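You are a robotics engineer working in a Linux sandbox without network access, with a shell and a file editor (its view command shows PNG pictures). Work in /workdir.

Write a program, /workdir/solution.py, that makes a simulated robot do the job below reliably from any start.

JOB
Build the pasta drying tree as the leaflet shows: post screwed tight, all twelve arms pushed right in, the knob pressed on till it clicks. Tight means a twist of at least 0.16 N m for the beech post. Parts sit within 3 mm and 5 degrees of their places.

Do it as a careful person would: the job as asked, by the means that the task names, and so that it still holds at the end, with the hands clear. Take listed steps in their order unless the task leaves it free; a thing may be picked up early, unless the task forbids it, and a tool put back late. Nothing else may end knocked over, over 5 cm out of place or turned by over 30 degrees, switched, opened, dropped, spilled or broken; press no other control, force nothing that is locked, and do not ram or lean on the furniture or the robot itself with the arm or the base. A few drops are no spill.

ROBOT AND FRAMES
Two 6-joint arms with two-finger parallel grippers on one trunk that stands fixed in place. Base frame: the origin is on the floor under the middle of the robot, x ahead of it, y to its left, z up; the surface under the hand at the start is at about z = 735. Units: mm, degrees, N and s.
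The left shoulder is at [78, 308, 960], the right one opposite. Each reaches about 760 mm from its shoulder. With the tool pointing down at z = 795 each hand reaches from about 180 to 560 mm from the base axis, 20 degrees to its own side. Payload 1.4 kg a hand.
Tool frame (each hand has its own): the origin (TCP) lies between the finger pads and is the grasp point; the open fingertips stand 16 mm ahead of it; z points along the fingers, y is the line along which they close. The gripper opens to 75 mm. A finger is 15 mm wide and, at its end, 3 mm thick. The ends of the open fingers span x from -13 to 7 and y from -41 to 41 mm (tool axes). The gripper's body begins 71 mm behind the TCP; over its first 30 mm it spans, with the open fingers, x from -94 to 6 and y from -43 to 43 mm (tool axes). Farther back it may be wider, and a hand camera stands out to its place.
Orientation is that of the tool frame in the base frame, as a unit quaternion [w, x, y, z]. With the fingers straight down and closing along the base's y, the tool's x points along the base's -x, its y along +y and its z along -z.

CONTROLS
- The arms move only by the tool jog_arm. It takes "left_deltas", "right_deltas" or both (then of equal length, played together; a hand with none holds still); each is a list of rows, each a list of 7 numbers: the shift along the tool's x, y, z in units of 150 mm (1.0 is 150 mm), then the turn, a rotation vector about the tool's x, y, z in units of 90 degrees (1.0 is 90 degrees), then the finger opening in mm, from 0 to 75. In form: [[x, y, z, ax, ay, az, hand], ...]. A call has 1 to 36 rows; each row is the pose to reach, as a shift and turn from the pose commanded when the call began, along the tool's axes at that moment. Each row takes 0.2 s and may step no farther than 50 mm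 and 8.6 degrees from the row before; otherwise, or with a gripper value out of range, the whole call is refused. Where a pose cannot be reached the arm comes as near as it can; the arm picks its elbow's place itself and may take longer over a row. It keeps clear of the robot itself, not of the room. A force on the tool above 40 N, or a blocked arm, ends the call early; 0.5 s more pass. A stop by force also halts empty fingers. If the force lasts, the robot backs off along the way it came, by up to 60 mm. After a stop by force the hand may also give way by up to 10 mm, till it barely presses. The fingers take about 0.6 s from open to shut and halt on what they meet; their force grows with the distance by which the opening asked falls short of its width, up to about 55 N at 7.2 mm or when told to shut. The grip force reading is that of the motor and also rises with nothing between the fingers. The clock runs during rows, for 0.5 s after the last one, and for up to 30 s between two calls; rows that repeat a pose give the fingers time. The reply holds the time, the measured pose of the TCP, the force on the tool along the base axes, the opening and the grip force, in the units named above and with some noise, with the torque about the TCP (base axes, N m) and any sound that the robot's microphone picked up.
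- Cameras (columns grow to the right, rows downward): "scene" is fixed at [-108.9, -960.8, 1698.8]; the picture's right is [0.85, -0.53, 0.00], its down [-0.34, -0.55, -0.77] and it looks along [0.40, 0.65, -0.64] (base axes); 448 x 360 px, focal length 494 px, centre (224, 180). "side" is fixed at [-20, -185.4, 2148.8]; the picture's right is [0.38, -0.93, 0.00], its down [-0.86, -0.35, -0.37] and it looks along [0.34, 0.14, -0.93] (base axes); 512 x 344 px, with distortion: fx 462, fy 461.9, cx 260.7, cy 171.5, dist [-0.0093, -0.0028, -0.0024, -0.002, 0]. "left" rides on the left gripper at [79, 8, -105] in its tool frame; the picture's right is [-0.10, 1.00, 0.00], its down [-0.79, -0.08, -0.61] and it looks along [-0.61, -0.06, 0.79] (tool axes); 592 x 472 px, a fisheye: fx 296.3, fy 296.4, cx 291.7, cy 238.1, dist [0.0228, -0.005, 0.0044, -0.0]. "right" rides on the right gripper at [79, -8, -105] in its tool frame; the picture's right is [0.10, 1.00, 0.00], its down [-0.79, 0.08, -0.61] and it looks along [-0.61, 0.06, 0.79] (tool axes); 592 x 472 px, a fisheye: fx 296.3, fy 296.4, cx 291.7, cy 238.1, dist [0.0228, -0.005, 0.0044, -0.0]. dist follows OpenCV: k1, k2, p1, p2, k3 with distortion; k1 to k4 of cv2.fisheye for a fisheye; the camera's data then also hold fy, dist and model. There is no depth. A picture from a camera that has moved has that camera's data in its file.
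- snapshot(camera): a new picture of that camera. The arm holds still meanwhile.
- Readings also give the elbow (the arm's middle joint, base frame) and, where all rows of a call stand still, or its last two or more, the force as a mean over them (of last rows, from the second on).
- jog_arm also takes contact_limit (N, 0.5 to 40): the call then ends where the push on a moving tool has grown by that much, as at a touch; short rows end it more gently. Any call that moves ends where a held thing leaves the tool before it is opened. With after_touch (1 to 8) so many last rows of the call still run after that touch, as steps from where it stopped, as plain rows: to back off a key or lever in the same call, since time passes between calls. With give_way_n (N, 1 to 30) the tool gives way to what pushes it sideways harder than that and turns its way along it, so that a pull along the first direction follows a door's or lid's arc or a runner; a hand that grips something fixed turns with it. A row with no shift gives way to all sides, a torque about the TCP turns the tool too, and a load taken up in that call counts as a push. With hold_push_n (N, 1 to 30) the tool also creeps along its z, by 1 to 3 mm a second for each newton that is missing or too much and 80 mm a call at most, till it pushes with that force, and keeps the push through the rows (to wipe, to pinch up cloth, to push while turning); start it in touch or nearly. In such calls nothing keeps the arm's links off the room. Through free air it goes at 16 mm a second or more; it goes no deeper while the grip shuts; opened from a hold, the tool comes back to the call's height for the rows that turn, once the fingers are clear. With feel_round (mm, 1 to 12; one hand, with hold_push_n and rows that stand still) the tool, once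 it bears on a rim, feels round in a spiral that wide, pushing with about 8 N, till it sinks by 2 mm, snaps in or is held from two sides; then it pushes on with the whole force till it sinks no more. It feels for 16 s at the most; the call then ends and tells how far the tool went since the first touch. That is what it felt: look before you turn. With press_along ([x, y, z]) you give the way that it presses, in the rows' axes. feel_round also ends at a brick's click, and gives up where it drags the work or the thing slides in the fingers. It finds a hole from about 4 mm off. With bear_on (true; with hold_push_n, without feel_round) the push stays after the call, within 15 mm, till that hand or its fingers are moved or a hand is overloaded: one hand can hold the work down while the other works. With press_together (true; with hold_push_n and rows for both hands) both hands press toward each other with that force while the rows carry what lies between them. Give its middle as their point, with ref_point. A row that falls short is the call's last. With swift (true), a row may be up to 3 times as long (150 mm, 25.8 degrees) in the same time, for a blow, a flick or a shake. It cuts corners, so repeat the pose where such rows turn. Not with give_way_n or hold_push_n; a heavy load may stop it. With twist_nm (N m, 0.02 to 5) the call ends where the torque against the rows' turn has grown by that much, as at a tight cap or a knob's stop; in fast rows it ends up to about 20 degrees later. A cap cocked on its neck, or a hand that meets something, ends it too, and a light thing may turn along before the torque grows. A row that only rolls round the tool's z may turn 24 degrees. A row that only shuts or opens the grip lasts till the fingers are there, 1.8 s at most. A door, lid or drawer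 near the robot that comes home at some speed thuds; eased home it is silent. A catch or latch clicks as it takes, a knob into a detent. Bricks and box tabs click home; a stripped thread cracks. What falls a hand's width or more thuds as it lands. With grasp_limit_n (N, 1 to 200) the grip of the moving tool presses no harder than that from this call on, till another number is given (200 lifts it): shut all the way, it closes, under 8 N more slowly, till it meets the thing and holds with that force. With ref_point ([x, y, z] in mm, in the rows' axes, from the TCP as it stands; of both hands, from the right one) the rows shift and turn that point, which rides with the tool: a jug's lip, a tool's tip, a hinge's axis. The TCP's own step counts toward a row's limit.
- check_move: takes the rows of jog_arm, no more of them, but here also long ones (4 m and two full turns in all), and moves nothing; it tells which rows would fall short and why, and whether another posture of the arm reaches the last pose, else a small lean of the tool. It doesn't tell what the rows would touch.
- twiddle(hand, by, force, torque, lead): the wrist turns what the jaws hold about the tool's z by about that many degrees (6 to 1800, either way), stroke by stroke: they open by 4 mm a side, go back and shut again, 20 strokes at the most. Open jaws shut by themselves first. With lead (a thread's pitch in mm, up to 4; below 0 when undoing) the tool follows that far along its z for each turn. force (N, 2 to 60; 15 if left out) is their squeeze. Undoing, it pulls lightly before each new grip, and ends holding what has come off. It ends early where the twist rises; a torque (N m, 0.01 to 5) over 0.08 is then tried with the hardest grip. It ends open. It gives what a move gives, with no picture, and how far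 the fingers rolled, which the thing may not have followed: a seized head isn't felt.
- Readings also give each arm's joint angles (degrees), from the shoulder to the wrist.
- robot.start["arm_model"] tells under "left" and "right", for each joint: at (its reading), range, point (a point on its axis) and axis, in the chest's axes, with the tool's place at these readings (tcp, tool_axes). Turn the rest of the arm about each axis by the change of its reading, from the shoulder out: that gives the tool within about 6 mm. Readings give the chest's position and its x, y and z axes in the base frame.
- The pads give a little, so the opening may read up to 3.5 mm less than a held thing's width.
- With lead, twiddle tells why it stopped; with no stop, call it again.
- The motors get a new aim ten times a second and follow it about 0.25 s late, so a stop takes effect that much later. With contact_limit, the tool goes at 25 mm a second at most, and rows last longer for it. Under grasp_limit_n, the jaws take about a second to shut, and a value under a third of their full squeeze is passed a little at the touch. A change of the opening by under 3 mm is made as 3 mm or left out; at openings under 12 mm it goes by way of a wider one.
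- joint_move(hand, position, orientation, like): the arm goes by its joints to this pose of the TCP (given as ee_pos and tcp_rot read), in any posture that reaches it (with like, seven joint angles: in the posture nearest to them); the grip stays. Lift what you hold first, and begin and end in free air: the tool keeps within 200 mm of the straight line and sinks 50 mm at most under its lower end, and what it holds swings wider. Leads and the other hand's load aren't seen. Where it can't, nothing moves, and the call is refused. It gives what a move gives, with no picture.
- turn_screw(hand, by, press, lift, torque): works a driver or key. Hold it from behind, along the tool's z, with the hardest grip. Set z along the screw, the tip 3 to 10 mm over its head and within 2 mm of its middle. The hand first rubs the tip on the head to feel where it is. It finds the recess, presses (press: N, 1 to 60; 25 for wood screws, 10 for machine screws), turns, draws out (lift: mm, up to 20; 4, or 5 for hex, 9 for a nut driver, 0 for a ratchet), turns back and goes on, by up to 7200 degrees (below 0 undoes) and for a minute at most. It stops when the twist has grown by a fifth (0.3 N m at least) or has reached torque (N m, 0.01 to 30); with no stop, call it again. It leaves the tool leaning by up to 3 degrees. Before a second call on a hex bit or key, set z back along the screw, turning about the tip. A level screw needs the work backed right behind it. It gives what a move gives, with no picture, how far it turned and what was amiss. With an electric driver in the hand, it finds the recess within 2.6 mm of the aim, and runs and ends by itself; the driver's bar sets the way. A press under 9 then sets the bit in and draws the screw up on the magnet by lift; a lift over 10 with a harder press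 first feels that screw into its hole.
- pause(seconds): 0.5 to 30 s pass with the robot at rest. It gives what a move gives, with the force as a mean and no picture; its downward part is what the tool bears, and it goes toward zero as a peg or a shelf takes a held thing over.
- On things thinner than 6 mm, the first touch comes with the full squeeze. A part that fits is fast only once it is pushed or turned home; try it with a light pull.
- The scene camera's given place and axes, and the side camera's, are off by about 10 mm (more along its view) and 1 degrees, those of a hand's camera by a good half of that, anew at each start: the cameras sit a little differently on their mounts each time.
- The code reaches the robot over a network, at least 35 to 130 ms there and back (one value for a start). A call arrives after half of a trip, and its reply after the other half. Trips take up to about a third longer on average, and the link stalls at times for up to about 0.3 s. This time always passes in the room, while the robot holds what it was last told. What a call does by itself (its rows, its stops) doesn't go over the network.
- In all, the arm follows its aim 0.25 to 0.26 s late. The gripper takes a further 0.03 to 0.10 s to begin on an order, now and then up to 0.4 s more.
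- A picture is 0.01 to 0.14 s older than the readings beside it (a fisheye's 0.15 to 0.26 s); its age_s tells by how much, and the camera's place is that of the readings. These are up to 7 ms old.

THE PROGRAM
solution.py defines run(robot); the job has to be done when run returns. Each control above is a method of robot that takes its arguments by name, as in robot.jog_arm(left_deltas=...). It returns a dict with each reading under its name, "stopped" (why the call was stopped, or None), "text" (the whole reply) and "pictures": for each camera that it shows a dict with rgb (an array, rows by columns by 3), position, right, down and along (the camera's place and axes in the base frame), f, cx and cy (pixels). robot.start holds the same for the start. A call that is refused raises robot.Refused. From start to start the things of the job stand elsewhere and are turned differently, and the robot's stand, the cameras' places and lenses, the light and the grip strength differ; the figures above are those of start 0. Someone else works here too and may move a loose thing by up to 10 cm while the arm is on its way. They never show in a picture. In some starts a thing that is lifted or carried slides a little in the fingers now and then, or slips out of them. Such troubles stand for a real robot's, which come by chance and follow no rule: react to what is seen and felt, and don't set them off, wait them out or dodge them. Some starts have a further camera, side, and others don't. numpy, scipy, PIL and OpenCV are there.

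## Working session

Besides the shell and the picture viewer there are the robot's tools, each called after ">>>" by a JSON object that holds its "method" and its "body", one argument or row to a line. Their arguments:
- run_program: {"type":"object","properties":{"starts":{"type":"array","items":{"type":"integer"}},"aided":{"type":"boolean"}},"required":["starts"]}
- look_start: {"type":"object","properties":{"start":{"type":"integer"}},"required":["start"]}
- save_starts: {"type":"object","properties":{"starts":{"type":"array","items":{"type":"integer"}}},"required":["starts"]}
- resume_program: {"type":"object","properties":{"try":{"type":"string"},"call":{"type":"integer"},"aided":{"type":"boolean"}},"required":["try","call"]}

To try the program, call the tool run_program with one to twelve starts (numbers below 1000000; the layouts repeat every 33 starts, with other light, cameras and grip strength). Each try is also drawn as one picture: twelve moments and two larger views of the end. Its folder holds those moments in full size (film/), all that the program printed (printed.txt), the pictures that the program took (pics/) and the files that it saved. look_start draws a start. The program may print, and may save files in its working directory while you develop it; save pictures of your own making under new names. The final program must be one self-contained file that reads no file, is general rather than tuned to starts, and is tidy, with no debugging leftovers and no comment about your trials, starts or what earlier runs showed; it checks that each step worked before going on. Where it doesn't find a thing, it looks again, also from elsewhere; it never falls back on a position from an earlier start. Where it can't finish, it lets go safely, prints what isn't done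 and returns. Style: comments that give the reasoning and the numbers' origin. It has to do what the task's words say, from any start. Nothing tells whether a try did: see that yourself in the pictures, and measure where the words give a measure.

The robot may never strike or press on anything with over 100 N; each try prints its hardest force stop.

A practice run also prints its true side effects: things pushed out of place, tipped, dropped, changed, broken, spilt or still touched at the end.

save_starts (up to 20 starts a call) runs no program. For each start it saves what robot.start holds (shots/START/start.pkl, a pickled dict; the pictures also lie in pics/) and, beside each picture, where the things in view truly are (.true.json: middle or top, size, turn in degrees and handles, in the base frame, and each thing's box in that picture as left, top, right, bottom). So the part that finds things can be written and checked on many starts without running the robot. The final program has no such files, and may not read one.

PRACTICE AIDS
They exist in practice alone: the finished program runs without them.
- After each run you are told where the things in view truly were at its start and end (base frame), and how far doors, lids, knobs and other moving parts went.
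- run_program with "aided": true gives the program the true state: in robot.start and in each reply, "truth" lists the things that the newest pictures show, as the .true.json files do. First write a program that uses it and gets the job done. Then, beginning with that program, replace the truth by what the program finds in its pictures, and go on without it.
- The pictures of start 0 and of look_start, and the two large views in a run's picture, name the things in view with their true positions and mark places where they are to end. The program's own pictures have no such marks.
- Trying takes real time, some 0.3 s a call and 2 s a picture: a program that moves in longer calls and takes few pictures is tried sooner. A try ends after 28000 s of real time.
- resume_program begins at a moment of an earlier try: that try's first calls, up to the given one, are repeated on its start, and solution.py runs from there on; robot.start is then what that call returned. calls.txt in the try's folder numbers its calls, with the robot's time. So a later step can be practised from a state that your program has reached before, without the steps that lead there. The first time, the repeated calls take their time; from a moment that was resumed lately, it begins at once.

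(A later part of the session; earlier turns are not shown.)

```bash
cd /workdir && cat src/p5_post.py
```

```text
# ---------------------------------------------------------------- the job

FOOT_DRAG = 7.0                                 # N that slide the foot over the table
STROKE_LEAN = 19.0                              # with more, the gripper's body would touch the post
STROKE_GRASP = rod_grasps([0], [85], [STROKE_LEAN])[0]      # low, so that a stroke cannot tip the foot
CLUTCH = 30.0                                   # N of grip: turns the foot along, slips before it strips
THREAD_TURN = 1080.0                            # the thread is three turns long
FACING = 15.0                                   # a level is fitted with its holes so far left of the y axis
# Near the outer end and inside the rack's rail; the second depth takes a dowel off the bare table.
DOWEL_GRASPS = rod_grasps([0], (104, 95), (33, 27), (7, 12), [180])
ROLL = 7.0                                      # for each level up, the hands roll so much forwards
END_FOR_END = frame(spin(0, 180), DOWEL_L * Z)
TRIES_A_STEP, MISHAPS = 6, 20                   # when to give up


def middle(pose):
    return carry(pose, DOWEL_L / 2 * Z)


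class Job(Handler):

    def __init__(self, robot):
        super().__init__(robot)
        self.racks = {arm: self.add("rack", RACK, RACK_RAILS) for arm in self.arms}
        self.foot = self.add("foot", FOOT, STUD, width=2 * STUD_R)
        self.post = self.add("post", POST, width=2 * POST_R, weight=0.26)
        self.knob = self.add("knob", KNOB, width=2 * BALL_R)
        self.foot.fast = True
        self.tree = None                        # foot and post once they are joined, and all that is added
        self.dowels = []                        # the arms that are not yet part of the tree
        self.spot = None                        # where the tree is built
        self.screwed, self.tight, self.level, self.capped = 0.0, False, 0, False

    def retire(self, *things):
        for thing in things:
            self.things.remove(thing)

    # ---- finding

    def review(self, views, *things):
        """Fits things to pictures taken before; for each, how well it fits those that show it.

        From one side a thing may pass for another behind it, so the best fit counts only half.
        """
        fits = []
        for view in views:
            self.drift(view.arm, view.q)
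            fits.append([self.see(view, thing, doubt=False) for thing in things])
        shown = [[fit for fit in column if fit is not None] or [0] for column in zip(*fits)]
        dbg("review", [(t.name, np.array(column)) for t, column in zip(things, shown)])  #D
        return np.array([(max(column) + np.mean(column)) / 2 for column in shown])

    def adopt(self, thing, guesses, views, spread):
        """Takes the likeliest of the guessed poses and fits it."""
        thing.pose = None
        if guesses:
            self.put(thing, max(guesses, key=lambda pose: sum(v.likeness(thing, pose) for v in views)), spread)
            if self.review(views, thing) > 0.7:
                return True
        thing.pose = None
        return False

    def find_racks(self, views):
        """A rack's six dowels make a known pattern, which calibrates the arm above it."""
        for arm, rack in self.racks.items():
            own = [view for view in views if view.arm is arm]
            pose, best = guess_rack(own, arm.side)
            if pose is None:
                raise Mishap(f"the {arm.name} rack was not found")
            self.put(rack, pose, flat(4, 2))
            self.drift(arm, best.q)
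            self.tie(rack, best)
            self.review(sorted(own, key=lambda view: norm(view.q - best.q)), rack)
        if self.review(views, *self.racks.values()).min() < 0.65:
            raise Mishap("the racks were not found")
        for rack in self.racks.values():
            for _, a, b, _ in rack.solids_at(rack.pose):
                self.dowels.append(self.add("dowel", DOWEL, width=2 * DOWEL_R))
                self.put(self.dowels[-1], along(b - a, a, -Z), flat(1, 0.3))
                self.loosen(self.dowels[-1], [0, 0, 5, 0, 0, 0], self.dowels[-1].pose)
            rack.solids = []

    def find_foot(self, views):
        return self.adopt(self.foot, guess_foot(views), views, flat(8, 0.1))

    def find_post(self, views):
        post = self.post
        post.solids, post.holes = POST[:1], []
        found = self.adopt(post, guess_post(views, self.solids([post], frames=True)), views, [6, 6, 5, 2, 2, 2])
        post.solids, post.holes = list(POST), list(HOLES)
        if not found:
            return False
        pose, score = turned_to_holes(views, post.pose, HOLES, may_flip=post.pose[2, 2] < 0.5)
        self.put(post, pose, [3, 3, 3, 1, 1, 1])
        self.loosen(post, [0, 0, 2, 0, 0, 3], pose)
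        return score > 0.8 and self.review(views, post) > 0.7

    def find_knob(self, views):
        return self.adopt(self.knob, guess_knob(views), views, [4, 4, 1, 3, 3, 10])

    def find_tree(self, views):
        """The foot tells where the tree is; its arms, or else its holes, tell how it is turned."""
        tree = self.tree
        whole = Thing("tree", tree.solids + tree.frame)

        def best_turned(poses, turns):
            return max((pose @ frame(spin(2, turn)) for pose in poses for turn in turns if self.level or not turn),
                       key=lambda pose: sum(view.likeness(whole, pose) for view in views))

        last, tree.holes = tree.pose, tree.holes * bool(self.level)
        guess = best_turned([last] + [shifted(foot, FOOT_H * Z) for foot in guess_foot(views)], range(0, 180, 6))
        if not self.adopt(tree, [guess], views, flat(8, 3)):
            self.put(tree, last, flat(8, 5))    # much of it may be hidden; the next close look will tell
        elif self.level:
            tree.pose = best_turned([tree.pose], np.arange(-6, 7, 1.5))
        elif self.tight and not self.find_holes(views):
            raise Mishap("the post's holes were not found")

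    def find_dowel(self, dowel, views):
        """A lost arm lies somewhere, or sticks in one of the holes in hand."""
        known = self.solids(frames=True)

        def is_new(pose):
            return min(to_segment(middle(pose), s.a, s.b) for s in known) > DOWEL_R + 2

        holes = [self.tree.pose @ in_hole(self.level, half, depth) for half in (0, 1)
                 for depth in (6, 12, HOLE_DEPTH) if self.tight]
        dowel.fast = self.adopt(dowel, list(filter(is_new, holes)), views, [1.5, 1.5, 1, 2, 2, 2])
        if dowel.fast or self.adopt(dowel, guess_dowel(views, known), views, [4, 4, 4, 3, 3, 3]) and is_new(dowel.pose):
            return True
        dowel.pose = None
        return False

    def find_holes(self, views):
        tree = self.tree
        pose, score = turned_to_holes(views, tree.pose, HOLES, may_flip=False)
        dbg("hole slide", pose[2, 3] - tree.pose[2, 3])  #D
        tree.pose, tree.holes = frame(pose[:3, :3], place(tree.pose)), list(HOLES)
        self.loosen(tree, [0, 0, 0, 0, 0, 4])
        return score > 0.25 and self.review(views, tree) > 0.5

    def map_table(self, views):
        """Where low things lie that are not tracked, or the table ends, and where the leaflet is."""
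        bare = np.max([from_above([view], TABLE)["table"] for view in views], 0) > 0.6
        bare |= covered(self.solids(frames=True), 7)
        other = cv2.morphologyEx(np.uint8(~bare), cv2.MORPH_OPEN, np.ones((3, 3))) > 0
        self.clutter = distance_to(other)
        # The leaflet leans away, so from here it covers the plane from its lower edge backwards.
        white = (from_above(views, TABLE)["marble"] > 0.5) & other & (GRID[..., 0] > 520)
        self.leaflet = distance_to(cv2.morphologyEx(np.uint8(white), cv2.MORPH_OPEN, np.ones((7, 7))) > 0)

    def survey(self):
        """Looks over the whole table, and searches anew for whatever is not where it was."""
        views = []
        for q in SURVEY:
            goals = {}
            for arm in self.arms:               # each as low as the tree and what the hand holds allow
                poses = (q + self.variety * self.random.uniform(-1, 1, 6) * [1, 0.5, 0.5, 0, 1, 3]
                         + np.outer(np.arange(6), [-4, -3, -7, 6, 0, 0]))
                goals[arm] = poses[np.minimum(self.clearance(arm, poses, width=75, partner=()), 30).argmax()]
            self.travel(goals, 75)
            for arm in self.arms:
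                views.append(self.picture(arm))
                if not self.held(arm):
                    self.see_fingers(views[-1])
        if any(rack.solids for rack in self.racks.values()):
            self.find_racks(views)
        if self.tree:
            self.find_tree(views)
        known = [thing for thing in self.scene() if thing is not self.tree]
        for thing in known:
            self.loosen(thing, 3 * thing.freedom)
        for thing, fit in zip(known, self.review(views, *known)):
            if fit < 0.65:
                thing.pose = None
        for thing, find in ((self.foot, self.find_foot), (self.post, self.find_post), (self.knob, self.find_knob)):
            if thing in self.things and thing.pose is None and not find(views):
                thing.pose = None
                raise Mishap(f"the {thing.name} was not found")
        for dowel in self.dowels:
            if dowel.pose is None and not self.find_dowel(dowel, views):
                break
        self.map_table(views)
        if self.tree is None:
            self.spot = self.work_spot([self.knob, self.post])

    # ---- making room

    def work_spot(self, without):
        """Where both arms reach well, clear of the racks, with a free way for the foot to get there."""
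        x, y = combinations(np.arange(330, 470, 10), np.arange(-130, 140, 10))
        spots, now = np.c_[x, y, 0 * x + TABLE], place(self.foot.pose)
        free = self.free_table([self.foot] + without) - FOOT_R
        way = free[cell_of(now + np.linspace(0, 1, 15)[:, None, None] * (spots - now))]
        wanted = np.minimum(12, free[cell_of(now)] + np.linspace(0, 30, 15))[:, None]
        dowels = [s for dowel in self.dowels if dowel.pose is not None for s in dowel.solids_at(dowel.pose)]
        apart = np.min([to_segment(spots, s.a, s.b) for s in dowels], 0)
        cost = (20 * np.maximum(0, wanted - way).max(0) + np.maximum(0, 220 - apart)
                + (x - 390) ** 2 / 100 + y ** 2 / 400 + 0.05 * norm(spots - now))
        dbg("spot", spots[cost.argmin()], cost.min(), apart[cost.argmin()], way[:, cost.argmin()].min())  #D
        return spots[cost.argmin()]

    def park_knob(self):
        """Stands the knob up where the tree's arms will not overhang it.

        A lying knob is taken aslant one way and set down aslant the other way. Where its
        surroundings forbid that, it is first laid down in the open.
        """
        knob = self.knob
        foot = place((self.tree or self.foot).pose)
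        for _ in range(4):
            x, y = combinations(np.arange(240, 540, 20), np.arange(-540, 550, 20))
            spots = np.vstack([np.c_[x, y, 0 * x + TABLE], np.r_[place(knob.pose)[:2], TABLE]])
            short = np.maximum.reduce([260 - norm(spots - self.spot), 130 - to_segment(spots, foot, self.spot),
                                       75 - self.free_table([knob])[cell_of(spots)], 0 * spots[:, 0]])
            stands = knob.pose[2, 2] > 0.9
            if stands and short[-1] < short.min() + 25:
                return
            cost = short + norm(spots - place(knob.pose)) / 25
            good = [i for i in np.argsort(cost) if short[i] < short.min() + 15]
            turn, i = combinations(np.arange(0, 360, 30), good[:120:4])
            plan = self.plan(knob, knob_grasps(AROUND, (0, 15, 30) if stands else (-52, -47, -42, 42, 47, 52)),
                             frame(spin(2, turn), spots[i]), cost[i])
            if plan:
                self.move(knob, *plan)
            else:
                pitches = np.outer([1, -1], [60, 75, 90, 105, 120, 135]).ravel()
                self.lay_down(knob, knob_grasps(np.arange(0, 360, 7.5), pitches, 8), knob_grasps([0], [52]), self.arms)
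        raise Mishap("the knob would not stand")

    def stud_grasp(self, arm, to):
        """The best grasp of the stud by the fingertips for dragging the foot to a place, and its ease.

        The stud slides along the pads, so they had better close along the way.
        """
        turn, pitch, roll = combinations(np.arange(-90, 91, 15), (0, 15, 30, 40, 48), (0, -45, 45, -90, 90))
        grasps = backed(frame(pointing(turn, pitch, roll), (FOOT_H + 9) * Z), 10)
        score = np.min([self.ease(arm, frame(p=at) @ grasps, [self.foot], 30, (0, HOVER))
                        for at in np.linspace(place(self.foot.pose), to, 4)], 0) - pitch / 8 - abs(roll) / 20
        score += 10 * abs(grasps[:, :3, 1] @ unit(to - place(self.foot.pose)))
        score[abs(grasps[:, 2, 1]) > 0.2] = -np.inf     # the lower finger would meet the foot
        return inv(frame(self.foot.pose[:3, :3])) @ grasps[score.argmax()], score.max()

    def slide_foot(self, arm, to):
        """Drags the foot by its stud, taking a third of its weight off the table."""
        foot = self.foot
        for near_enough in (20, 20, 30):
            if norm(to - place(foot.pose)) < near_enough:
                return
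            grasp, score = self.stud_grasp(arm, to)
            if score == -np.inf:
                raise Mishap("the foot is out of reach")
            self.take({arm: (foot, grasp)})
            way = (to - place(foot.world())) * [1, 1, 0]
            goal = shifted(arm.tool(), way)
            path = self.line(arm, goal)
            rows = self.rows(arm, np.vstack([path[0], pushing(arm, path, FOOT_DRAG * unit(way) + 3 * Z)]), 15)
            if self.play({arm: rows + rows[-1:]}) and norm(place(goal - arm.tool())) > 6:
                self.glide({arm: shifted(arm.tool(), place(goal - arm.tool()) * [1, 1, 0])}, 10, relative=True)
            self.let_go(arm, flat(8, 0.1), frame(p=np.r_[place(arm.tool() @ inv(grasp))[:2], TABLE]))
            self.withdraw(arm)
            self.check(arm, foot, "got away")
        if norm(to - place(foot.pose)) > 30:
            raise Mishap("the foot did not slide to its place")

    # ---- setting one thing on another

    def centre_over(self, arm, base, height):
        """Holds a thing 5 mm over a point on the base's axis, and returns the tool's pose for touching it.

        One view tells depth poorly, so the other hand looks from two sides.
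        """
        thing, = self.held(arm)
        helper = self.other(arm)
        self.loosen(thing, [1, 0.5, 1, 0.5, 1, 0.5], arm.tool())
        view = self.picture(arm)
        self.see_held(view, thing)
        self.see(view, base)
        unlike = [(azimuth(arm.tool()[:3, 2]), 15)]
        for turn in range(6):
            if turn < 2:
                self.travel({helper: self.viewpoint(helper, carry(base.pose, (height + 15) * Z), 110, unlike)}, 75)
                unlike.append((azimuth(helper.tool()[:3, 2]), 80))
            view, (fit,) = self.look(helper, base)
            if (fit or 0) < 0.5:
                raise Mishap(f"the {base.name} is not where it was")
            seen, now = self.see_held(view, thing), thing.world()
            goal = along(Z, carry(base.pose, (height + (5 if turn else 12)) * Z), now[:3, 0])
            off = gap(now, goal)
            dbg(thing.name, "off", off)  #D
            # The circling that follows finds some 3 mm, so each further look asks for less.
            if turn > 1 and (seen or turn > 3) and max(norm(off[:2]), norm(off[3:])) < 0.5 + turn / 2:
                return shifted(goal, -5 * Z) @ inv(thing.pose)
            self.glide({arm: goal @ inv(thing.pose)}, GENTLE, relative=True)
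        raise Mishap(f"the {thing.name} could not be centred")

    def feel(self, seats, force, wide):
        """Rows that take tools to poses and circle there with a light push; seats: {arm: (pose, way)}.

        Friction holds a tip still, so the circles are wider than the offset that they find.
        """
        moves = {}
        for arm, (seat, way) in seats.items():
            count = np.arange(20)
            radii = wide * np.minimum(np.minimum(count / 9, 1), (19 - count) / 3)
            circles = (radii[:, None] * heading(55 * count)) @ along(way)[:3, :3].T
            path = np.vstack([paced(self.line(arm, seat, arm.q), 3),
                              pushing(arm, np.array([arm.reading_for(shifted(seat, by)) for by in circles]), force * way)])
            moves[arm] = [(q + arm.told - arm.q, 0) for q in path]
        return moves

    def holds(self, arm):
        """Tries what was just set on with a light pull; if it has taken, the foot's 9 N keep it down."""
        low = arm.tool()
        self.play({arm: [(pushing(arm, arm.q, pull * Z), 0) for pull in (0, 4, 8, 8, 8)]})
        dbg("rise", (arm.tool() - low)[2, 3])  #D
        if (arm.tool() - low)[2, 3] < 7:
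            self.play({arm: [(arm.reading_for(low), 0)] * 2})
            return True
        self.glide({arm: shifted(low, 25 * Z)})
        return False

    # ---- the post

    def stroke_range(self, arm, grasp, at):
        """The widest clockwise run (120 at most) in which a hand can hold the upright post: span, start."""
        turns = np.arange(270, -271, -10)
        tools = frame(spin(2, turns), at) @ grasp
        q = arm.rough_reading_for(tools)
        good = (leeway(q) > 8) & (self.ease(arm, tools, [self.post, self.foot, self.tree], 75) > 25)
        (span, start), begin = (0, 0), 0
        for i in range(1, len(turns)):
            if not (good[i] and good[i - 1] and abs(q[i] - q[i - 1]).max() < 25):
                begin = i
            span, start = max((span, start), (turns[begin] - turns[i], turns[begin]))
        return min(span, 120), start - max(0, span - 120) / 2

    def plan_post(self):
        """The arm and the grasp that can both pick the post up and start it on its thread, or None."""
        best = (40, None)
        for arm in self.arms:
            for height, lean in zip(*combinations(np.arange(65, 190, 15), (STROKE_LEAN, 5))):
                span = self.stroke_range(arm, rod_grasps([0], [height], [lean])[0], self.spot + FOOT_H * Z)[0]
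                grasps = rod_grasps(np.arange(0, 360, 10), [height], [lean])
                tools = self.post.pose @ grasps
                score = (self.ease(arm, tools, [self.post], 2 * POST_R + SPARE, (0, HOVER)) - 12 * tools[:, 2, 2]
                         + span / 6 + lean / 4 - abs(height - 90) / 10)
                if span >= 50 and score.max() > best[0]:
                    best = score.max(), (arm, grasps[score.argmax()])
                    note = height, lean, span  #D
        dbg("post plan", best[0], best[1] and (best[1][0].name, note))  #D
        return best[1]

    def holding_upright(self, arm, at, part):
        """Joint readings that hold the post upright at a place, so far through a stroke; and its span."""
        grasp = inv(self.post.pose)
        grasp = frame(spin(2, -azimuth(grasp[:3, 2]))) @ grasp
        span, start = self.stroke_range(arm, grasp, at)
        if span == 0:
            raise Mishap("the post cannot be held upright")
        return arm.reading_for(frame(spin(2, start - part * span), at) @ grasp), span

    def fetch_post(self):
        foot, post = self.foot, self.post
        reach = {arm: self.stud_grasp(arm, place(foot.pose))[1] for arm in self.arms}
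        if min(reach.values()) < 25:
            # Only one hand gets at the foot, and that one may be needed for the post.
            self.slide_foot(max(reach, key=reach.get), self.work_spot([]))
            self.spot = self.work_spot([post])
        plan = self.plan_post()
        if plan is None:
            self.lay_down(post, rod_grasps(AROUND, np.arange(50, 200, 15), (-15, 0, 15), flips=(0, 180)),
                          rod_grasps([0], [95], [STROKE_LEAN]), self.arms)
            plan = self.plan_post()
        if plan is None:
            raise Mishap("the post is out of reach")
        self.take({plan[0]: (post, plan[1])})
        self.lift([plan[0]], 50)

    def mount_post(self):
        """Brings the foot to the work spot and starts the post on its thread."""
        foot, post = self.foot, self.post
        arm, helper = post.holder, self.other(post.holder)
        if norm(self.spot - place(foot.pose)) > 20:
            self.travel({arm: self.holding_upright(arm, np.array([400, 400 * arm.side, TABLE + 70]), 0.5)[0]})
            self.slide_foot(helper, self.spot)
        for _ in range(3):
            self.rest(helper)
            q, span = self.holding_upright(arm, carry(foot.pose, (FOOT_H + STUD_H + 22) * Z), 0)
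            self.travel({arm: q})
            seat = shifted(self.centre_over(arm, foot, FOOT_H + STUD_H), -2 * Z)
            self.rest(helper)
            lag, centre = arm.told - arm.q, place(seat @ post.pose)
            turning = pushing(arm, paced(self.arc(arm, seat, centre, -span, -Z), BRISK), -5 * Z)
            self.play({arm: self.feel({arm: (seat, -Z)}, 5, 3.5)[arm] + [(q + lag, 0) for q in turning]})
            if self.holds(arm):
                self.tree, self.screwed, arm.load = self.add("tree", TREE), span, 0.0
                self.put(self.tree, frame(p=np.r_[place(post.world())[:2], TABLE + FOOT_H]), flat(3, 0.1))
                self.retire(foot, post)
                return
        raise Mishap("the post does not take the thread")

    def swing_back(self, arm, start):
        """Opens the fingers round the post and takes them to where a stroke starts."""
        centre = place(self.tree.pose)
        back = wrap(start - azimuth(arm.tool()[:3, 2]) - 60) + 60
        ending = frame(spin(2, start - back), centre) @ STROKE_GRASP
        path = np.vstack([self.line(arm, ending, arm.read), self.arc(arm, ending, centre, back)])
        self.play({arm: [(arm.read, 72)] * 2 + self.rows(arm, path, TRAVEL, 72)})

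    def stroke(self, arm, start, angle, shift):
        """Grips the post and turns it clockwise; returns the twist at the end."""
        centre = place(self.tree.pose)
        path = self.arc(arm, frame(spin(2, start), centre) @ STROKE_GRASP, centre, -angle, shift)
        self.play({arm: [(path[0], grip) for grip in (72, 52, 0, 0)] + self.rows(arm, path, 60, 0)},
                  grasp_limit_n=CLUTCH)
        dbg("twist", arm.torque)  #D
        if abs(arm.width + 1 - 2 * POST_R) > 4:
            raise Mishap(f"the {arm.name} hand missed the post")
        now = np.r_[place(arm.tool() @ inv(STROKE_GRASP))[:2], centre[2]]
        self.put(self.tree, frame(spin(2, -angle) @ self.tree.pose[:3, :3], now), flat(3, 8))
        return arm.torque[2]

    def facing(self):
        """By how much the holes of the level in hand are turned left from the y axis."""
        return azimuth(self.tree.pose[:3, 0]) + HOLE_TURN * self.level - 90

    def screw_post(self):
        """Turns the post till the foot turns along, and on till the lowest holes face the hands.

        The foot's friction on the table, some 0.4 N m (12 N at about 50 mm, friction 0.7), is
        then the twist on the thread: well over the 0.16 N m asked. The other hand watches the
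        foot. A stroke gives up to two signs, its twist and the foot's turn; three are asked for.
        """
        tree = self.tree
        ranges = {arm: self.stroke_range(arm, STROKE_GRASP, place(tree.pose)) for arm in self.arms}
        arm = max(self.arms, key=lambda arm: ranges[arm][0] + 25 * (arm.grip == 0))
        helper, (span, start) = self.other(arm), ranges[arm]
        if span < 40:
            raise Mishap("the post is out of reach")
        if helper.grip == 0:
            self.withdraw(helper)
        begin = frame(spin(2, start), place(tree.pose)) @ STROKE_GRASP
        if arm.grip:
            self.rest(helper)
            self.travel({arm: arm.reading_for(backed(begin, HOVER))}, 72)
            self.glide({arm: begin})
        else:
            self.swing_back(arm, start)
        sweep = self.arc(arm, begin, place(tree.pose), -span)[::6]
        self.travel({helper: self.viewpoint(helper, carry(tree.pose, 50 * Z), 145, partner=sweep)}, 75)
        before, twist, signs = None, 0, 0
        for _ in range(28):
            tree.holes = []
            view, (fit,) = self.look(helper, tree)
            if (fit or 0) < 0.5:
                raise Mishap("the tree is not where it was")
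            pattern, angle = veins(view, place(tree.pose)), span
            if before is not None and self.screwed > THREAD_TURN - 150:
                signs += int(has_turned(before, pattern)) + int(twist > 0.15)
            before, self.tight = pattern, self.tight or signs >= 3
            if self.tight:
                if not self.find_holes([view, self.picture(arm)]):
                    raise Mishap("the post's holes were not found")
                left = (self.facing() - FACING + 15) % 180 - 15
                dbg("facing", wrap(self.facing(), 180), left)  #D
                if left < 10:
                    self.withdraw(arm)
                    self.rest(*self.arms)
                    return
                angle = min(span, 7 + left / 0.55)      # the pads creep: the tree makes about half a stroke
            twist = self.stroke(arm, start, angle, self.homeward(angle / 10) - (not signs) * THREAD_PITCH * angle / 360 * Z)
            self.screwed += angle
            self.swing_back(arm, start)
        raise Mishap("the post does not get tight")

    def homeward(self, most):
        """A shift of the tree towards the work spot; while it turns it slides easily."""
        way = (self.spot - place(self.tree.pose)) * [1, 1, 0]
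        return unit(way) * np.clip(norm(way) - 8, 0, most)
```

```bash
cd /workdir && cat src/p2_vision.py | head -420
```

```text
# ---------------------------------------------------------------- shapes

Solid = namedtuple("Solid", "colour a b r")     # a cylinder from a to b, or a ball where a == b


def upright(colour, low, high, r):
    return Solid(colour, low * Z, high * Z, r)


def hole_frame(level, half):
    """In the post's frame: origin on the post's axis, z out of the hole, x down the post."""
    return along(heading(HOLE_TURN * level + 180 * half), HOLE_Z[level] * Z, -Z)


def in_hole(level, half, depth=HOLE_DEPTH):
    """In the post's frame: an arm so deep in its hole, where it droops by its play."""
    return hole_frame(level, half) @ frame(spin(1, 2), (POST_R - depth) * Z)


FOOT = [upright("marble", 0, FOOT_RIM, FOOT_R)]
POST = [upright("wood", 0, POST_H, POST_R), upright("wood", POST_H, POST_H + SPIGOT_H, SPIGOT_R)]
DOWEL = [upright("wood", 0, DOWEL_L, DOWEL_R)]
KNOB = [upright("red", 0, COLLAR_H, COLLAR_R), upright("red", BALL_Z, BALL_Z, BALL_R)]
RACK = [Solid("wood", np.array([-DOWEL_L / 2, y, 0]), np.array([DOWEL_L / 2, y, 0]), DOWEL_R)
        for y in RACK_PITCH * (np.arange(6) - 2.5)]
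RACK_RAILS = ([Solid(None, np.array([x, -112, -7]), np.array([x, 112, -7]), 7) for x in (-50, 50)]
              + [Solid(None, np.array([-50, y, -20]), np.array([50, y, -20]), 6) for y in (-105, 105)])
STUD = [upright(None, FOOT_H, FOOT_H + STUD_H, STUD_R)]
TREE = POST + [upright("marble", -FOOT_H, FOOT_RIM - FOOT_H, FOOT_R)]   # in the post's frame
HOLES = [(level, half) for level in range(6) for half in (0, 1)]

# Outline of the open +y finger in the tool frame, as the hand camera sees it: inner edge, outer edge.
FINGER_EDGES = (
    np.array([[4.0, 37.4, 16.2], [-5.3, 37.5, 16.4], [-10.6, 37.6, 10.8], [-18.5, 37.6, 1.7],
              [-36.5, 38.8, -18.6], [-55.3, 40.1, -39.4]]),
    np.array([[6.0, 40.6, 13.7], [6.0, 41.8, 6.6], [6.0, 43.2, -1.6], [6.3, 44.8, -11.1],
              [6.5, 47.2, -17.6], [6.8, 52.9, -32.0], [7.0, 58.0, -44.9]]))
FINGER_TIP = np.array([6.1, 38.8, 15.9])

# Points of an outline: where they are, the way the outline runs, the way off the thing, its colour.
Outline = namedtuple("Outline", "points tangents normals colours")
COLOURS = ("wood", "marble", "red", "dark")


def stretch(colour, points, tangents, normals, keep=slice(None)):
    full = [np.broadcast_to(v, points.shape)[keep] for v in (points, tangents, normals)]
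    return Outline(*full, np.full(len(full[0]), COLOURS.index(colour)))


def solid_outline(solid, eye):
    """The outline of a solid seen from eye, with a point about every 4 pixels."""
    colour, a, b, r = solid
    step = to_segment(eye, a, b) / 75
    turn = np.linspace(0, 360, int(np.clip(2 * np.pi * r / step, 14, 90)), endpoint=False)
    length, sight = norm(b - a), eye - a
    if length == 0:
        ring = heading(turn) @ along(sight)[:3, :3].T
        k = r / norm(sight)
        normals = k * unit(sight) + np.sqrt(1 - k * k) * ring
        return [stretch(colour, a + r * normals, np.cross(ring, sight), normals)]
    axis, found = (b - a) / length, []
    ring = heading(turn) @ along(axis)[:3, :3].T
    for end, outward in ((a, -axis), (b, axis)):
        sight = unit(eye - end - r * ring)
        face, side = sight @ outward, dot(sight, ring)
        on_outline = (face * side < 0) & (abs(side) > 0.25 * np.sqrt(1 - face ** 2))
        rim = end + r * ring - BEVEL * np.where((abs(side) > abs(face))[:, None], ring, outward)
        found.append(stretch(colour, rim, np.cross(axis, ring), ring + outward, on_outline))
    across = eye - a - axis * dot(eye - a, axis)
    k = r / norm(across)
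    if k < 0.9:
        run = np.linspace(3, length - 3, int(np.clip(length / step, 2, 30)))[:, None] * axis
        for side in (1, -1):
            normal = k * unit(across) + side * np.sqrt(1 - k * k) * np.cross(axis, unit(across))
            found.append(stretch(colour, a + run + r * normal, axis, normal))
    return found


def hole_outline(hole, eye):
    """The mouth of a hole in the post's round side, where it faces the eye."""
    down, side, out = hole_frame(*hole)[:3, :3].T
    c, s = heading(np.arange(0, 360, 22.5))[:, :2].T[..., None]
    facing = DOWEL_R * s * side + np.sqrt(POST_R ** 2 - (DOWEL_R * s) ** 2) * out
    points = HOLE_Z[hole[0]] * Z + DOWEL_R * c * down + facing
    return stretch("wood", points, c * side - s * down, -c * down - s * side,
                   dot(unit(facing), unit(eye - points)) > 0.4)


def finger_outline():
    found = []
    for mirror in ([1, 1, 1], [1, -1, 1]):
        for edge, way in zip(FINGER_EDGES, (-Y, Y)):
            run = np.diff(edge * mirror, axis=0)
            found += [stretch("dark", edge[:-1] * mirror + t * run, run, way * mirror)
                      for t in (0.17, 0.5, 0.83)]
        found.append(stretch("dark", np.tile(FINGER_TIP * mirror, (3, 1)), Y, X + Z))
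    return found


def hidden(eye, points, solids, grow):
    """Which points lie behind or inside one of the solids, grown by so many mm."""
    if not solids:
        return np.zeros(len(points), bool)
    a, b, r = (np.array([s[i] for s in solids]) for i in (1, 2, 3))
    axis, length, start, ray = unit(b - a), norm(b - a), eye - a, points - eye
    start_along, ray_along = dot(start, axis), ray @ axis.T + 1e-9
    A = dot(ray, ray)[:, None] - ray_along ** 2 + 1e-9
    B = ray @ start.T - ray_along * start_along
    root = B * B - A * (dot(start, start) - start_along ** 2 - (r + grow) ** 2)
    half = np.sqrt(np.maximum(root, 0))
    ends = np.where(length > 0, grow, 1.0)
    t0, t1 = (-ends - start_along) / ray_along, (length + ends - start_along) / ray_along
    enter = np.maximum(np.maximum((-B - half) / A, np.minimum(t0, t1)), 0)
    leave = np.minimum(np.minimum((-B + half) / A, np.maximum(t0, t1)), 1)
    return (leave > enter).any(1)


class Thing:
    """A rigid part. Its pose is in the base frame, or in the tool frame of the arm that holds it."""

    def __init__(self, name, solids, slot=None, frame_=(), width=0.0, weight=0.0):
        self.name, self.solids, self.slot = name, list(solids), slot
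        self.width, self.weight = width, weight     # mm where it is gripped, and kg
        self.frame = list(frame_)               # solids that are in the way, but not fitted to pictures
        self.pose, self.holder, self.holes = None, None, []
        self.fast = False                       # whether it stays where it is when it is let go
        self.freedom = np.ones(6)               # how it moves when it is disturbed

    def world(self):
        return self.holder.tool() @ self.pose if self.holder else self.pose

    def solids_at(self, pose, frames=False):
        return [Solid(s.colour, carry(pose, s.a), carry(pose, s.b), s.r)
                for s in self.solids + self.frame * frames]

    def outline(self, pose, eye, others=()):
        """The visible outline in the base frame; without solids the thing is the open fingers."""
        local = carry(inv(pose), eye)
        found = [part for s in self.solids for part in solid_outline(s, local)]
        found += [hole_outline(hole, local) for hole in self.holes]
        points, tangents, normals, colours = map(np.concatenate, zip(*(found or finger_outline())))
        keep = ~hidden(local, points, self.solids, -BEVEL) & ~hidden(local, points, self.frame, 2)
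        points = carry(pose, points)
        keep &= ~hidden(eye, points, others, 0.5)
        R = pose[:3, :3].T
        return Outline(points[keep], unit(tangents[keep]) @ R, unit(normals[keep]) @ R, colours[keep])


# ---------------------------------------------------------------- pictures

def sample(image, uv):
    uv = np.asarray(uv, np.float32)
    if uv.size == 0:
        return np.zeros(uv.shape[:-1] + image.shape[2:], np.float32)
    values = cv2.remap(image, uv.reshape(len(uv), -1, 2), None, cv2.INTER_LINEAR)
    return values.reshape(uv.shape[:-1] + image.shape[2:])


class View:
    """One picture of a hand camera, with maps of how much each pixel looks like each material."""

    def __init__(self, arm, picture):
        self.arm, self.rgb = arm, np.asarray(picture["rgb"], np.float32)
        self.focal = np.array([picture["f"], picture["fy"]])
        self.centre, self.dist = np.array([picture["cx"], picture["cy"]]), picture["dist"]
        axes = np.column_stack([picture[k] for k in ("right", "down", "along")])
        self.q = arm.heed(frame(axes, picture["position"]) @ inv(arm.mount))
        self.classify()

    def classify(self):
        """Colours are taken relative to the table's green, which cancels cast and exposure."""
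        r, g, b = cv2.split(np.log(cv2.GaussianBlur(self.rgb, (0, 0), 0.6) + 4))
        red, blue = r - g, b - g
        if self.arm.green is None:
            table = ((red + blue < -0.28) & (red < -0.04) & (blue < 0)) & (g > 3.5)
            self.arm.green = np.median([red[table], blue[table], g[table]], axis=1)
        red, blue = red - self.arm.green[0], blue - self.arm.green[1]
        self.table = (ramp(abs(red + 0.02), 0.15, 0.11) * ramp(abs(blue), 0.13, 0.09)).astype(np.float32)
        sure = (abs(red) < 0.05) & (abs(blue) < 0.04)
        light = g - (np.median(g[sure]) if sure.mean() > 0.03 else self.arm.green[2])
        # Against the green, (red, blue) is (0.23, 0.13) for anything grey, (0.45, -0.15) for beech,
        # beyond (0.55, -0.2) and darker for the racks, and (1.3, 0) for the knob.
        grey = ramp(red - blue, 0.36, 0.26) * ramp(red + blue, 0.14, 0.24)
        wood = (ramp(red - blue, 0.3, 0.42) * ramp(red, 0.16, 0.26) * ramp(red, 0.85, 0.72)
                * ramp(light - 2.5 * (red - 0.5), -0.35, -0.1))
        self.maps = np.dstack([wood, grey * ramp(light, -0.7, -0.4), ramp(red + 0.5 * blue, 0.62, 0.8),
                               ramp(light, -0.1, -0.5)]).astype(np.float32)
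        self.soft = cv2.GaussianBlur(self.maps, (0, 0), 2)
        self.light = light.astype(np.float32)
        # Left out: the black grippers, and the picture's border and dark corners.
        rows, columns = np.indices(g.shape)
        blind = (grey > 0.3) & (light < -0.3) | (light < -1.6)
        blind = cv2.morphologyEx(blind.astype(np.uint8), cv2.MORPH_OPEN, np.ones((5, 5)))
        blind |= np.hypot(columns - self.centre[0], rows - self.centre[1]) > 1.08 * self.focal[0]
        self.clear = 1 - cv2.dilate(blind, np.ones((5, 5)), borderValue=1).astype(np.float32)

    def camera(self):
        return self.arm.camera(self.q)

    def project(self, camera, points):
        """Pixels of points in the base frame, by OpenCV's fisheye model."""
        local = (points - place(camera)) @ camera[:3, :3]
        off = norm(local[..., :2]) + 1e-9
        t = np.minimum(np.arctan2(off, local[..., 2]), 1.5)
        bent = t * np.polyval(list(self.dist[::-1]) + [1], t * t)
        return self.centre + self.focal * local[..., :2] * (bent / off)[..., None]

    def trace(self, camera, outline):
        """An outline's pixels, and its normals in the picture."""
        uv = self.project(camera, outline.points)
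        run = unit(self.project(camera, outline.points + 0.1 * outline.tangents) - uv)
        normals = run[:, ::-1] * [1, -1]
        off = self.project(camera, outline.points + 0.1 * outline.normals) - uv
        return uv, normals * np.sign(dot(off, normals))[:, None]

    def share(self, maps, uv, colours):
        """How much each pixel is of its point's colour; uv has one row for each point."""
        return sample(maps, uv)[np.arange(len(uv)), ..., colours]

    def edges(self, uv, normals, colours, reach):
        """How far along each normal the colour ends, to a fraction of a pixel, and whether it does."""
        steps = np.arange(-reach - 3, reach + 3.1, 0.5)
        line = uv[:, None] + steps[:, None] * normals[:, None]
        profile = cv2.GaussianBlur(sample(self.rgb, line), (7, 1), 1.2)
        slope = norm(profile[:, 2:] - profile[:, :-2])
        inside, light = self.share(self.maps, line, colours), sample(self.light, line)
        before, peak, after = slope[:, 3:-5], slope[:, 4:-4], slope[:, 5:-3]
        # Beech also ends at a step to something darker, the fingers at one to something lighter.
        drop = (light[:, :-10] - light[:, 10:]) * np.array([1, 0, 0, -1])[colours][:, None]
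        ends = (inside[:, :-10] > 0.4) & ((inside[:, 10:] < 0.4) | (drop > 0.35))
        score = peak * (ends & (peak >= before) & (peak >= after) & (peak > 5))
        best = (score * np.exp(-0.5 * (steps[5:-5] / reach) ** 2)).argmax(1)
        a, b, c, found = (v[np.arange(len(uv)), best] for v in (before, peak, after, score))
        return steps[5:-5][best] + 0.25 * (a - c) / np.minimum(a - 2 * b + c, -1e-6), found > 0

    def likeness(self, thing, pose):
        """Summed over the outline: the thing's colour just inside, less that just outside."""
        camera = self.camera()
        outline = thing.outline(pose, place(camera))
        uv, normals = self.trace(camera, outline)
        inner, outer = (self.share(self.soft, uv + k * normals, outline.colours) for k in (-2.5, 2.5))
        return (sample(self.clear, uv) * (inner - outer - 0.2)).sum()


# ---------------------------------------------------------------- estimation

# An arm's errors. Means and spreads are those found by fitting this model to pictures of the racks.
OFFSET, WANDER, SAG, BASE, MOUNT, BIAS = (slice(a, b) for a, b in
                                          ((0, 6), (6, 12), (12, 17), (17, 23), (23, 29), (29, 30)))
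ERRORS = 30
WANDER_SPREAD = np.array([0.1, 0.08, 0.1, 0.15, 0.2, 0.2])
WANDER_RANGE = 40.0                             # joint travel over which the wander is forgotten
ERROR_MEAN = np.r_[0, 0.3, 0.1, np.zeros(9), 0.03, 0.03, 0.5, 0.9, -0.6, 0, 0, 0, 0, -1, np.zeros(8)]
ERROR_SPREAD = np.r_[0.7, 0.7, 0.6, 2.6, 1.8, 3.0,          # joint offsets
                     WANDER_SPREAD,                         # what changes from posture to posture
                     0.03, 0.04, 0.2, 0.3, 0.5,             # sag of joints 2 to 6 per N m
                     20, 20, 20, 0.15, 0.3, 0.1,            # the shoulder's shift and tilt
                     3.5, 3.5, 7.0, 0.35, 0.35, 0.35,       # the camera's on its mount
                     0.3]                                   # pixels by which blur moves an edge
TRUE_AT = np.array([430.0, 300, 820])           # pointing down here, a hand's place reads true to 1 mm
GEAR_PLAY = np.array([0.09, 0.02, 0.0, 0.01, 0.03, 0.04])
PICTURE_SPREAD = np.array([0.15, 0.15, 0.15, 0.05, 0.05, 0.05, 0.12])   # anew with each picture
SURPRISE = 30.0                                 # squared deviations beyond which a fit is doubted
EDGE_SPREAD, EDGE_COUNT = 0.35, 40              # pixels; neighbours err alike, so few count in full
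# How much of an outline fits a picture, how far off it was, and the filter's step and covariance by it.
Fit = namedtuple("Fit", "share surprising twist correction P")


def lever(axes, points, centre):
    """Twists at centre (one a column) for a degree about each axis through its point."""
    return np.vstack([np.cross(axes, centre - points).T * RAD, axes.T])


def mover(pose, centre):
    """Twists at centre for shifts along, and turns about, the axes of a pose."""
    axes = pose[:3, :3]
    return np.hstack([np.vstack([axes, np.zeros((3, 3))]), lever(axes.T, place(pose), centre)])


class Arm:
    """One arm: what it reads, what it was told, and where it truly is."""

    def __init__(self, name, slot):
        self.name, self.slot, self.side = name, slot, 1 if name == "left" else -1
        # The camera's nominal place on the tool, from the task text.
        mirror = np.array([1, self.side, 1])
        self.mount = along([-0.609, -0.0596, 0.791] * mirror, [79.1, 7.8, -104.5] * mirror,
                           [-0.0973, 0.9953, 0] * mirror * self.side)
        self.error, self.green, self.seen_at = ERROR_MEAN.copy(), None, np.zeros(6)
        self.read = self.q = self.told = self.force = self.torque = None
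        self.width = self.grip = 75.0
        self.load = 0.0
        self.trust = 30                         # how many readings in free air the told pose is worth

    def heed(self, pose):
        """Takes a reading of the tool's pose. The links trail the motors by the gears' play."""
        self.read = joints_for(self.side, pose)
        self.q = np.clip(self.read if self.q is None else self.q, self.read - GEAR_PLAY, self.read + GEAR_PLAY)
        return self.q

    def memory(self, q):
        return np.exp(-norm(q - self.seen_at) / WANDER_RANGE)

    def bend(self, q):
        """True joint angles less the read ones."""
        sag = np.r_[0, self.error[SAG]] * weight_torques(*chain(self.side, q), self.load)
        return self.error[OFFSET] + self.memory(q) * self.error[WANDER] + sag

    def base(self):
        shift, tilt = self.error[BASE].reshape(2, 3)
        return shifted(swung(frame(), SHOULDER * [1, self.side, 1], tilt), shift)

    def tool(self, q=None):
        q = self.q if q is None else q
        return self.base() @ chain(self.side, q + self.bend(q))[0]

    def camera(self, q=None):
        return self.tool(q) @ self.mount @ nudged(frame(), self.error[MOUNT])

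    def reading_for(self, T):
        """The joint readings at which the tool truly is at T."""
        q = joints_for(self.side, inv(self.base()) @ T)
        return q - self.bend(q - self.bend(q))

    def rough_reading_for(self, T):
        """The same for many poses at once, without the sag."""
        return joints_for(self.side, inv(self.base()) @ T) - self.error[OFFSET]

    def influence(self, q, centre):
        """The tool's twist at centre for a unit of each error."""
        tool, points, axes = chain(self.side, q + self.bend(q))
        joints = lever(axes @ self.base()[:3, :3].T, carry(self.base(), points), centre)
        S = np.zeros((6, ERRORS))
        S[:, OFFSET] = S[:, WANDER] = joints
        S[:, SAG] = (joints * weight_torques(tool, points, axes, self.load))[:, 1:]
        S[:, BASE] = mover(frame(p=SHOULDER * [1, self.side, 1]), centre)
        return S


class Tracker:
    """The Kalman filter over the arms' errors and the things' poses."""

    def __init__(self):
        self.arms = [Arm("left", 0), Arm("right", ERRORS)]
        self.things = []
        self.P = np.diag(np.tile(ERROR_SPREAD, 2) ** 2)
        self.random = np.random.default_rng(0)
        for arm in self.arms:
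            at = TRUE_AT * [1, arm.side, 1]
            q, S = joints_for(arm.side, frame(TOOL_DOWN, at)), np.zeros((3, 2 * ERRORS))
            S[:, arm.slot:arm.slot + ERRORS] = arm.influence(q, at)[:3]
            S[:, arm.slot:arm.slot + ERRORS][:, WANDER] = 0
            gain = self.P @ S.T @ np.linalg.inv(S @ self.P @ S.T + np.eye(3))
            self.P -= gain @ S @ self.P
            self.correct(gain @ (at - place(arm.tool(q))))

    def add(self, name, solids, frame_=(), **sizes):
        thing = Thing(name, solids, len(self.P), frame_, **sizes)
        self.things.append(thing)
        self.P = np.pad(self.P, (0, 6))
        return thing

    def put(self, thing, pose, spread, holder=None):
        """Gives a thing a new pose; spread is that of its shifts and turns in the base frame."""
        rows = slice(thing.slot, thing.slot + 6)
        self.P[rows] = self.P[:, rows] = 0
        thing.pose, thing.holder = (inv(holder.tool()) @ pose if holder else pose), holder
        thing.freedom = np.asarray(spread) / max(spread)
        self.loosen(thing, spread)

    def loosen(self, thing, spread, about=None):
        """Allows for the thing having moved by about so much, along and round the axes of a pose."""
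        about = frame(p=place(thing.world())) if about is None else about
        M = mover(inv(thing.holder.tool()) @ about if thing.holder else about, place(thing.pose)) * spread
        self.P[thing.slot:thing.slot + 6, thing.slot:thing.slot + 6] += M @ M.T

    def tie(self, thing, view):
        """A thing found in one picture shares that picture's errors in place and azimuth."""
        rows = slice(thing.slot, thing.slot + 6)
        S = self.influence(view, thing, place(thing.pose))[:6] * np.array([[1, 1, 0, 0, 0, 1]]).T
        S[:, rows] = 0
        F = np.eye(len(self.P))
        F[rows] -= S
        self.P = F @ self.P @ F.T

    def solids(self, without=(), frames=False):
        return [s for t in self.things if t.pose is not None and t not in without
                for s in t.solids_at(t.world(), frames)]

    def drift(self, arm, q):
        """What a picture told about the wander fades as the joints move on."""
        kept = 0.97 * arm.memory(q)
        rows = arm.slot + np.arange(ERRORS)[WANDER]
        arm.error[WANDER] *= kept
        self.P[rows] *= kept
        self.P[:, rows] *= kept
        self.P[rows, rows] += (1 - kept ** 2) * WANDER_SPREAD ** 2
        arm.seen_at = q

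    def influence(self, view, thing, centre):
        """How the states move a thing against the camera (six rows) and its edges (the seventh)."""
        arm, S = view.arm, np.zeros((7, len(self.P)))
        own = S[:, arm.slot:arm.slot + ERRORS]
        own[:6] -= arm.influence(view.q, centre)
        own[:6, MOUNT] -= mover(view.camera(), centre)
        own[6, BIAS] = thing.slot is not None
        axes = np.eye(3)
        if thing.holder:
            q = view.q if thing.holder is arm else thing.holder.q
            S[:6, thing.holder.slot:thing.holder.slot + ERRORS] += thing.holder.influence(q, centre)
            axes = thing.holder.tool(q)[:3, :3]
        if thing.slot is not None:
            S[:6, thing.slot:thing.slot + 6] = np.kron(np.eye(2), axes)
        return S

    @staticmethod
    def pixel_moves(view, camera, points, centre):
        """How each point's pixel moves with a twist at centre: points x 2 x 6."""
```

```bash
cd /workdir && for d in runs/017_*; do echo == $d; cat $d/printed.txt | head -12 | cut -c1-160; done; grep -n "MISHAP" -A8 runs/017_start26/dbg.txt | grep -E "MISHAP|Mishap|Refused" | cut -c1-200
```

```text
== runs/017_start13
Trouble: an arm does not go right in.
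Trouble: an arm does not go right in.
Trouble: an arm does not go right in.
Trouble: an arm does not go right in.
Trouble: an arm does not go right in.
Trouble: an arm does not go right in.
Trouble: an arm does not go right in.
Not done: 6 arms are not in; the knob is not on.
== runs/017_start19
The tree is built.
== runs/017_start2
Trouble: the foot slipped out of the left hand.
Trouble: an arm does not go right in.
Trouble: no way to move the dowel.
Trouble: no way to move the dowel.
Trouble: no way to move the dowel.
Trouble: no way to move the dowel.
Trouble: no way to move the dowel.
Trouble: no way to move the dowel.
== runs/017_start26
Trouble: the post slipped out of the left hand.
Trouble: the post is not where it was.
Trouble: the tree is not where it was.
Trouble: an arm does not go right in.
Trouble: an arm does not go right in.
Trouble: an arm did not stay in its hole.
Trouble: row 1 steps farther than a row can; nothing moved.
Trouble: an arm does not go right in.
== runs/017_start4
The tree is built.
== runs/017_start7
Trouble: a hand met something on its way to a grasp.
Trouble: the tree is not where it was.
The tree is built.
185:[43] MISHAP  line 1809, in fetch_post
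192-    raise Mishap(f"the {self.held(arm)[0].name} slipped out of the {arm.name} hand")
193-<run_path>.Mishap: the post slipped out of the left hand
298:[60] MISHAP ~~~~~~~~~~~~~~^^
502:[114] MISHAP Traceback (most recent call last):
510-    raise Mishap("the tree is not where it was")
1099:[338] MISHAP Traceback (most recent call last):
1107-    raise Mishap("an arm does not go right in")
1374:[444] MISHAP Traceback (most recent call last):
1382-    raise Mishap("an arm does not go right in")
1554:[505] MISHAP Traceback (most recent call last):
1647:[525] MISHAP ^^^^^^^^^^^^^^^^^^^^^^^^^^^^^^^^^
1922:[623] MISHAP Traceback (most recent call last):
1930-    raise Mishap("an arm does not go right in")
```

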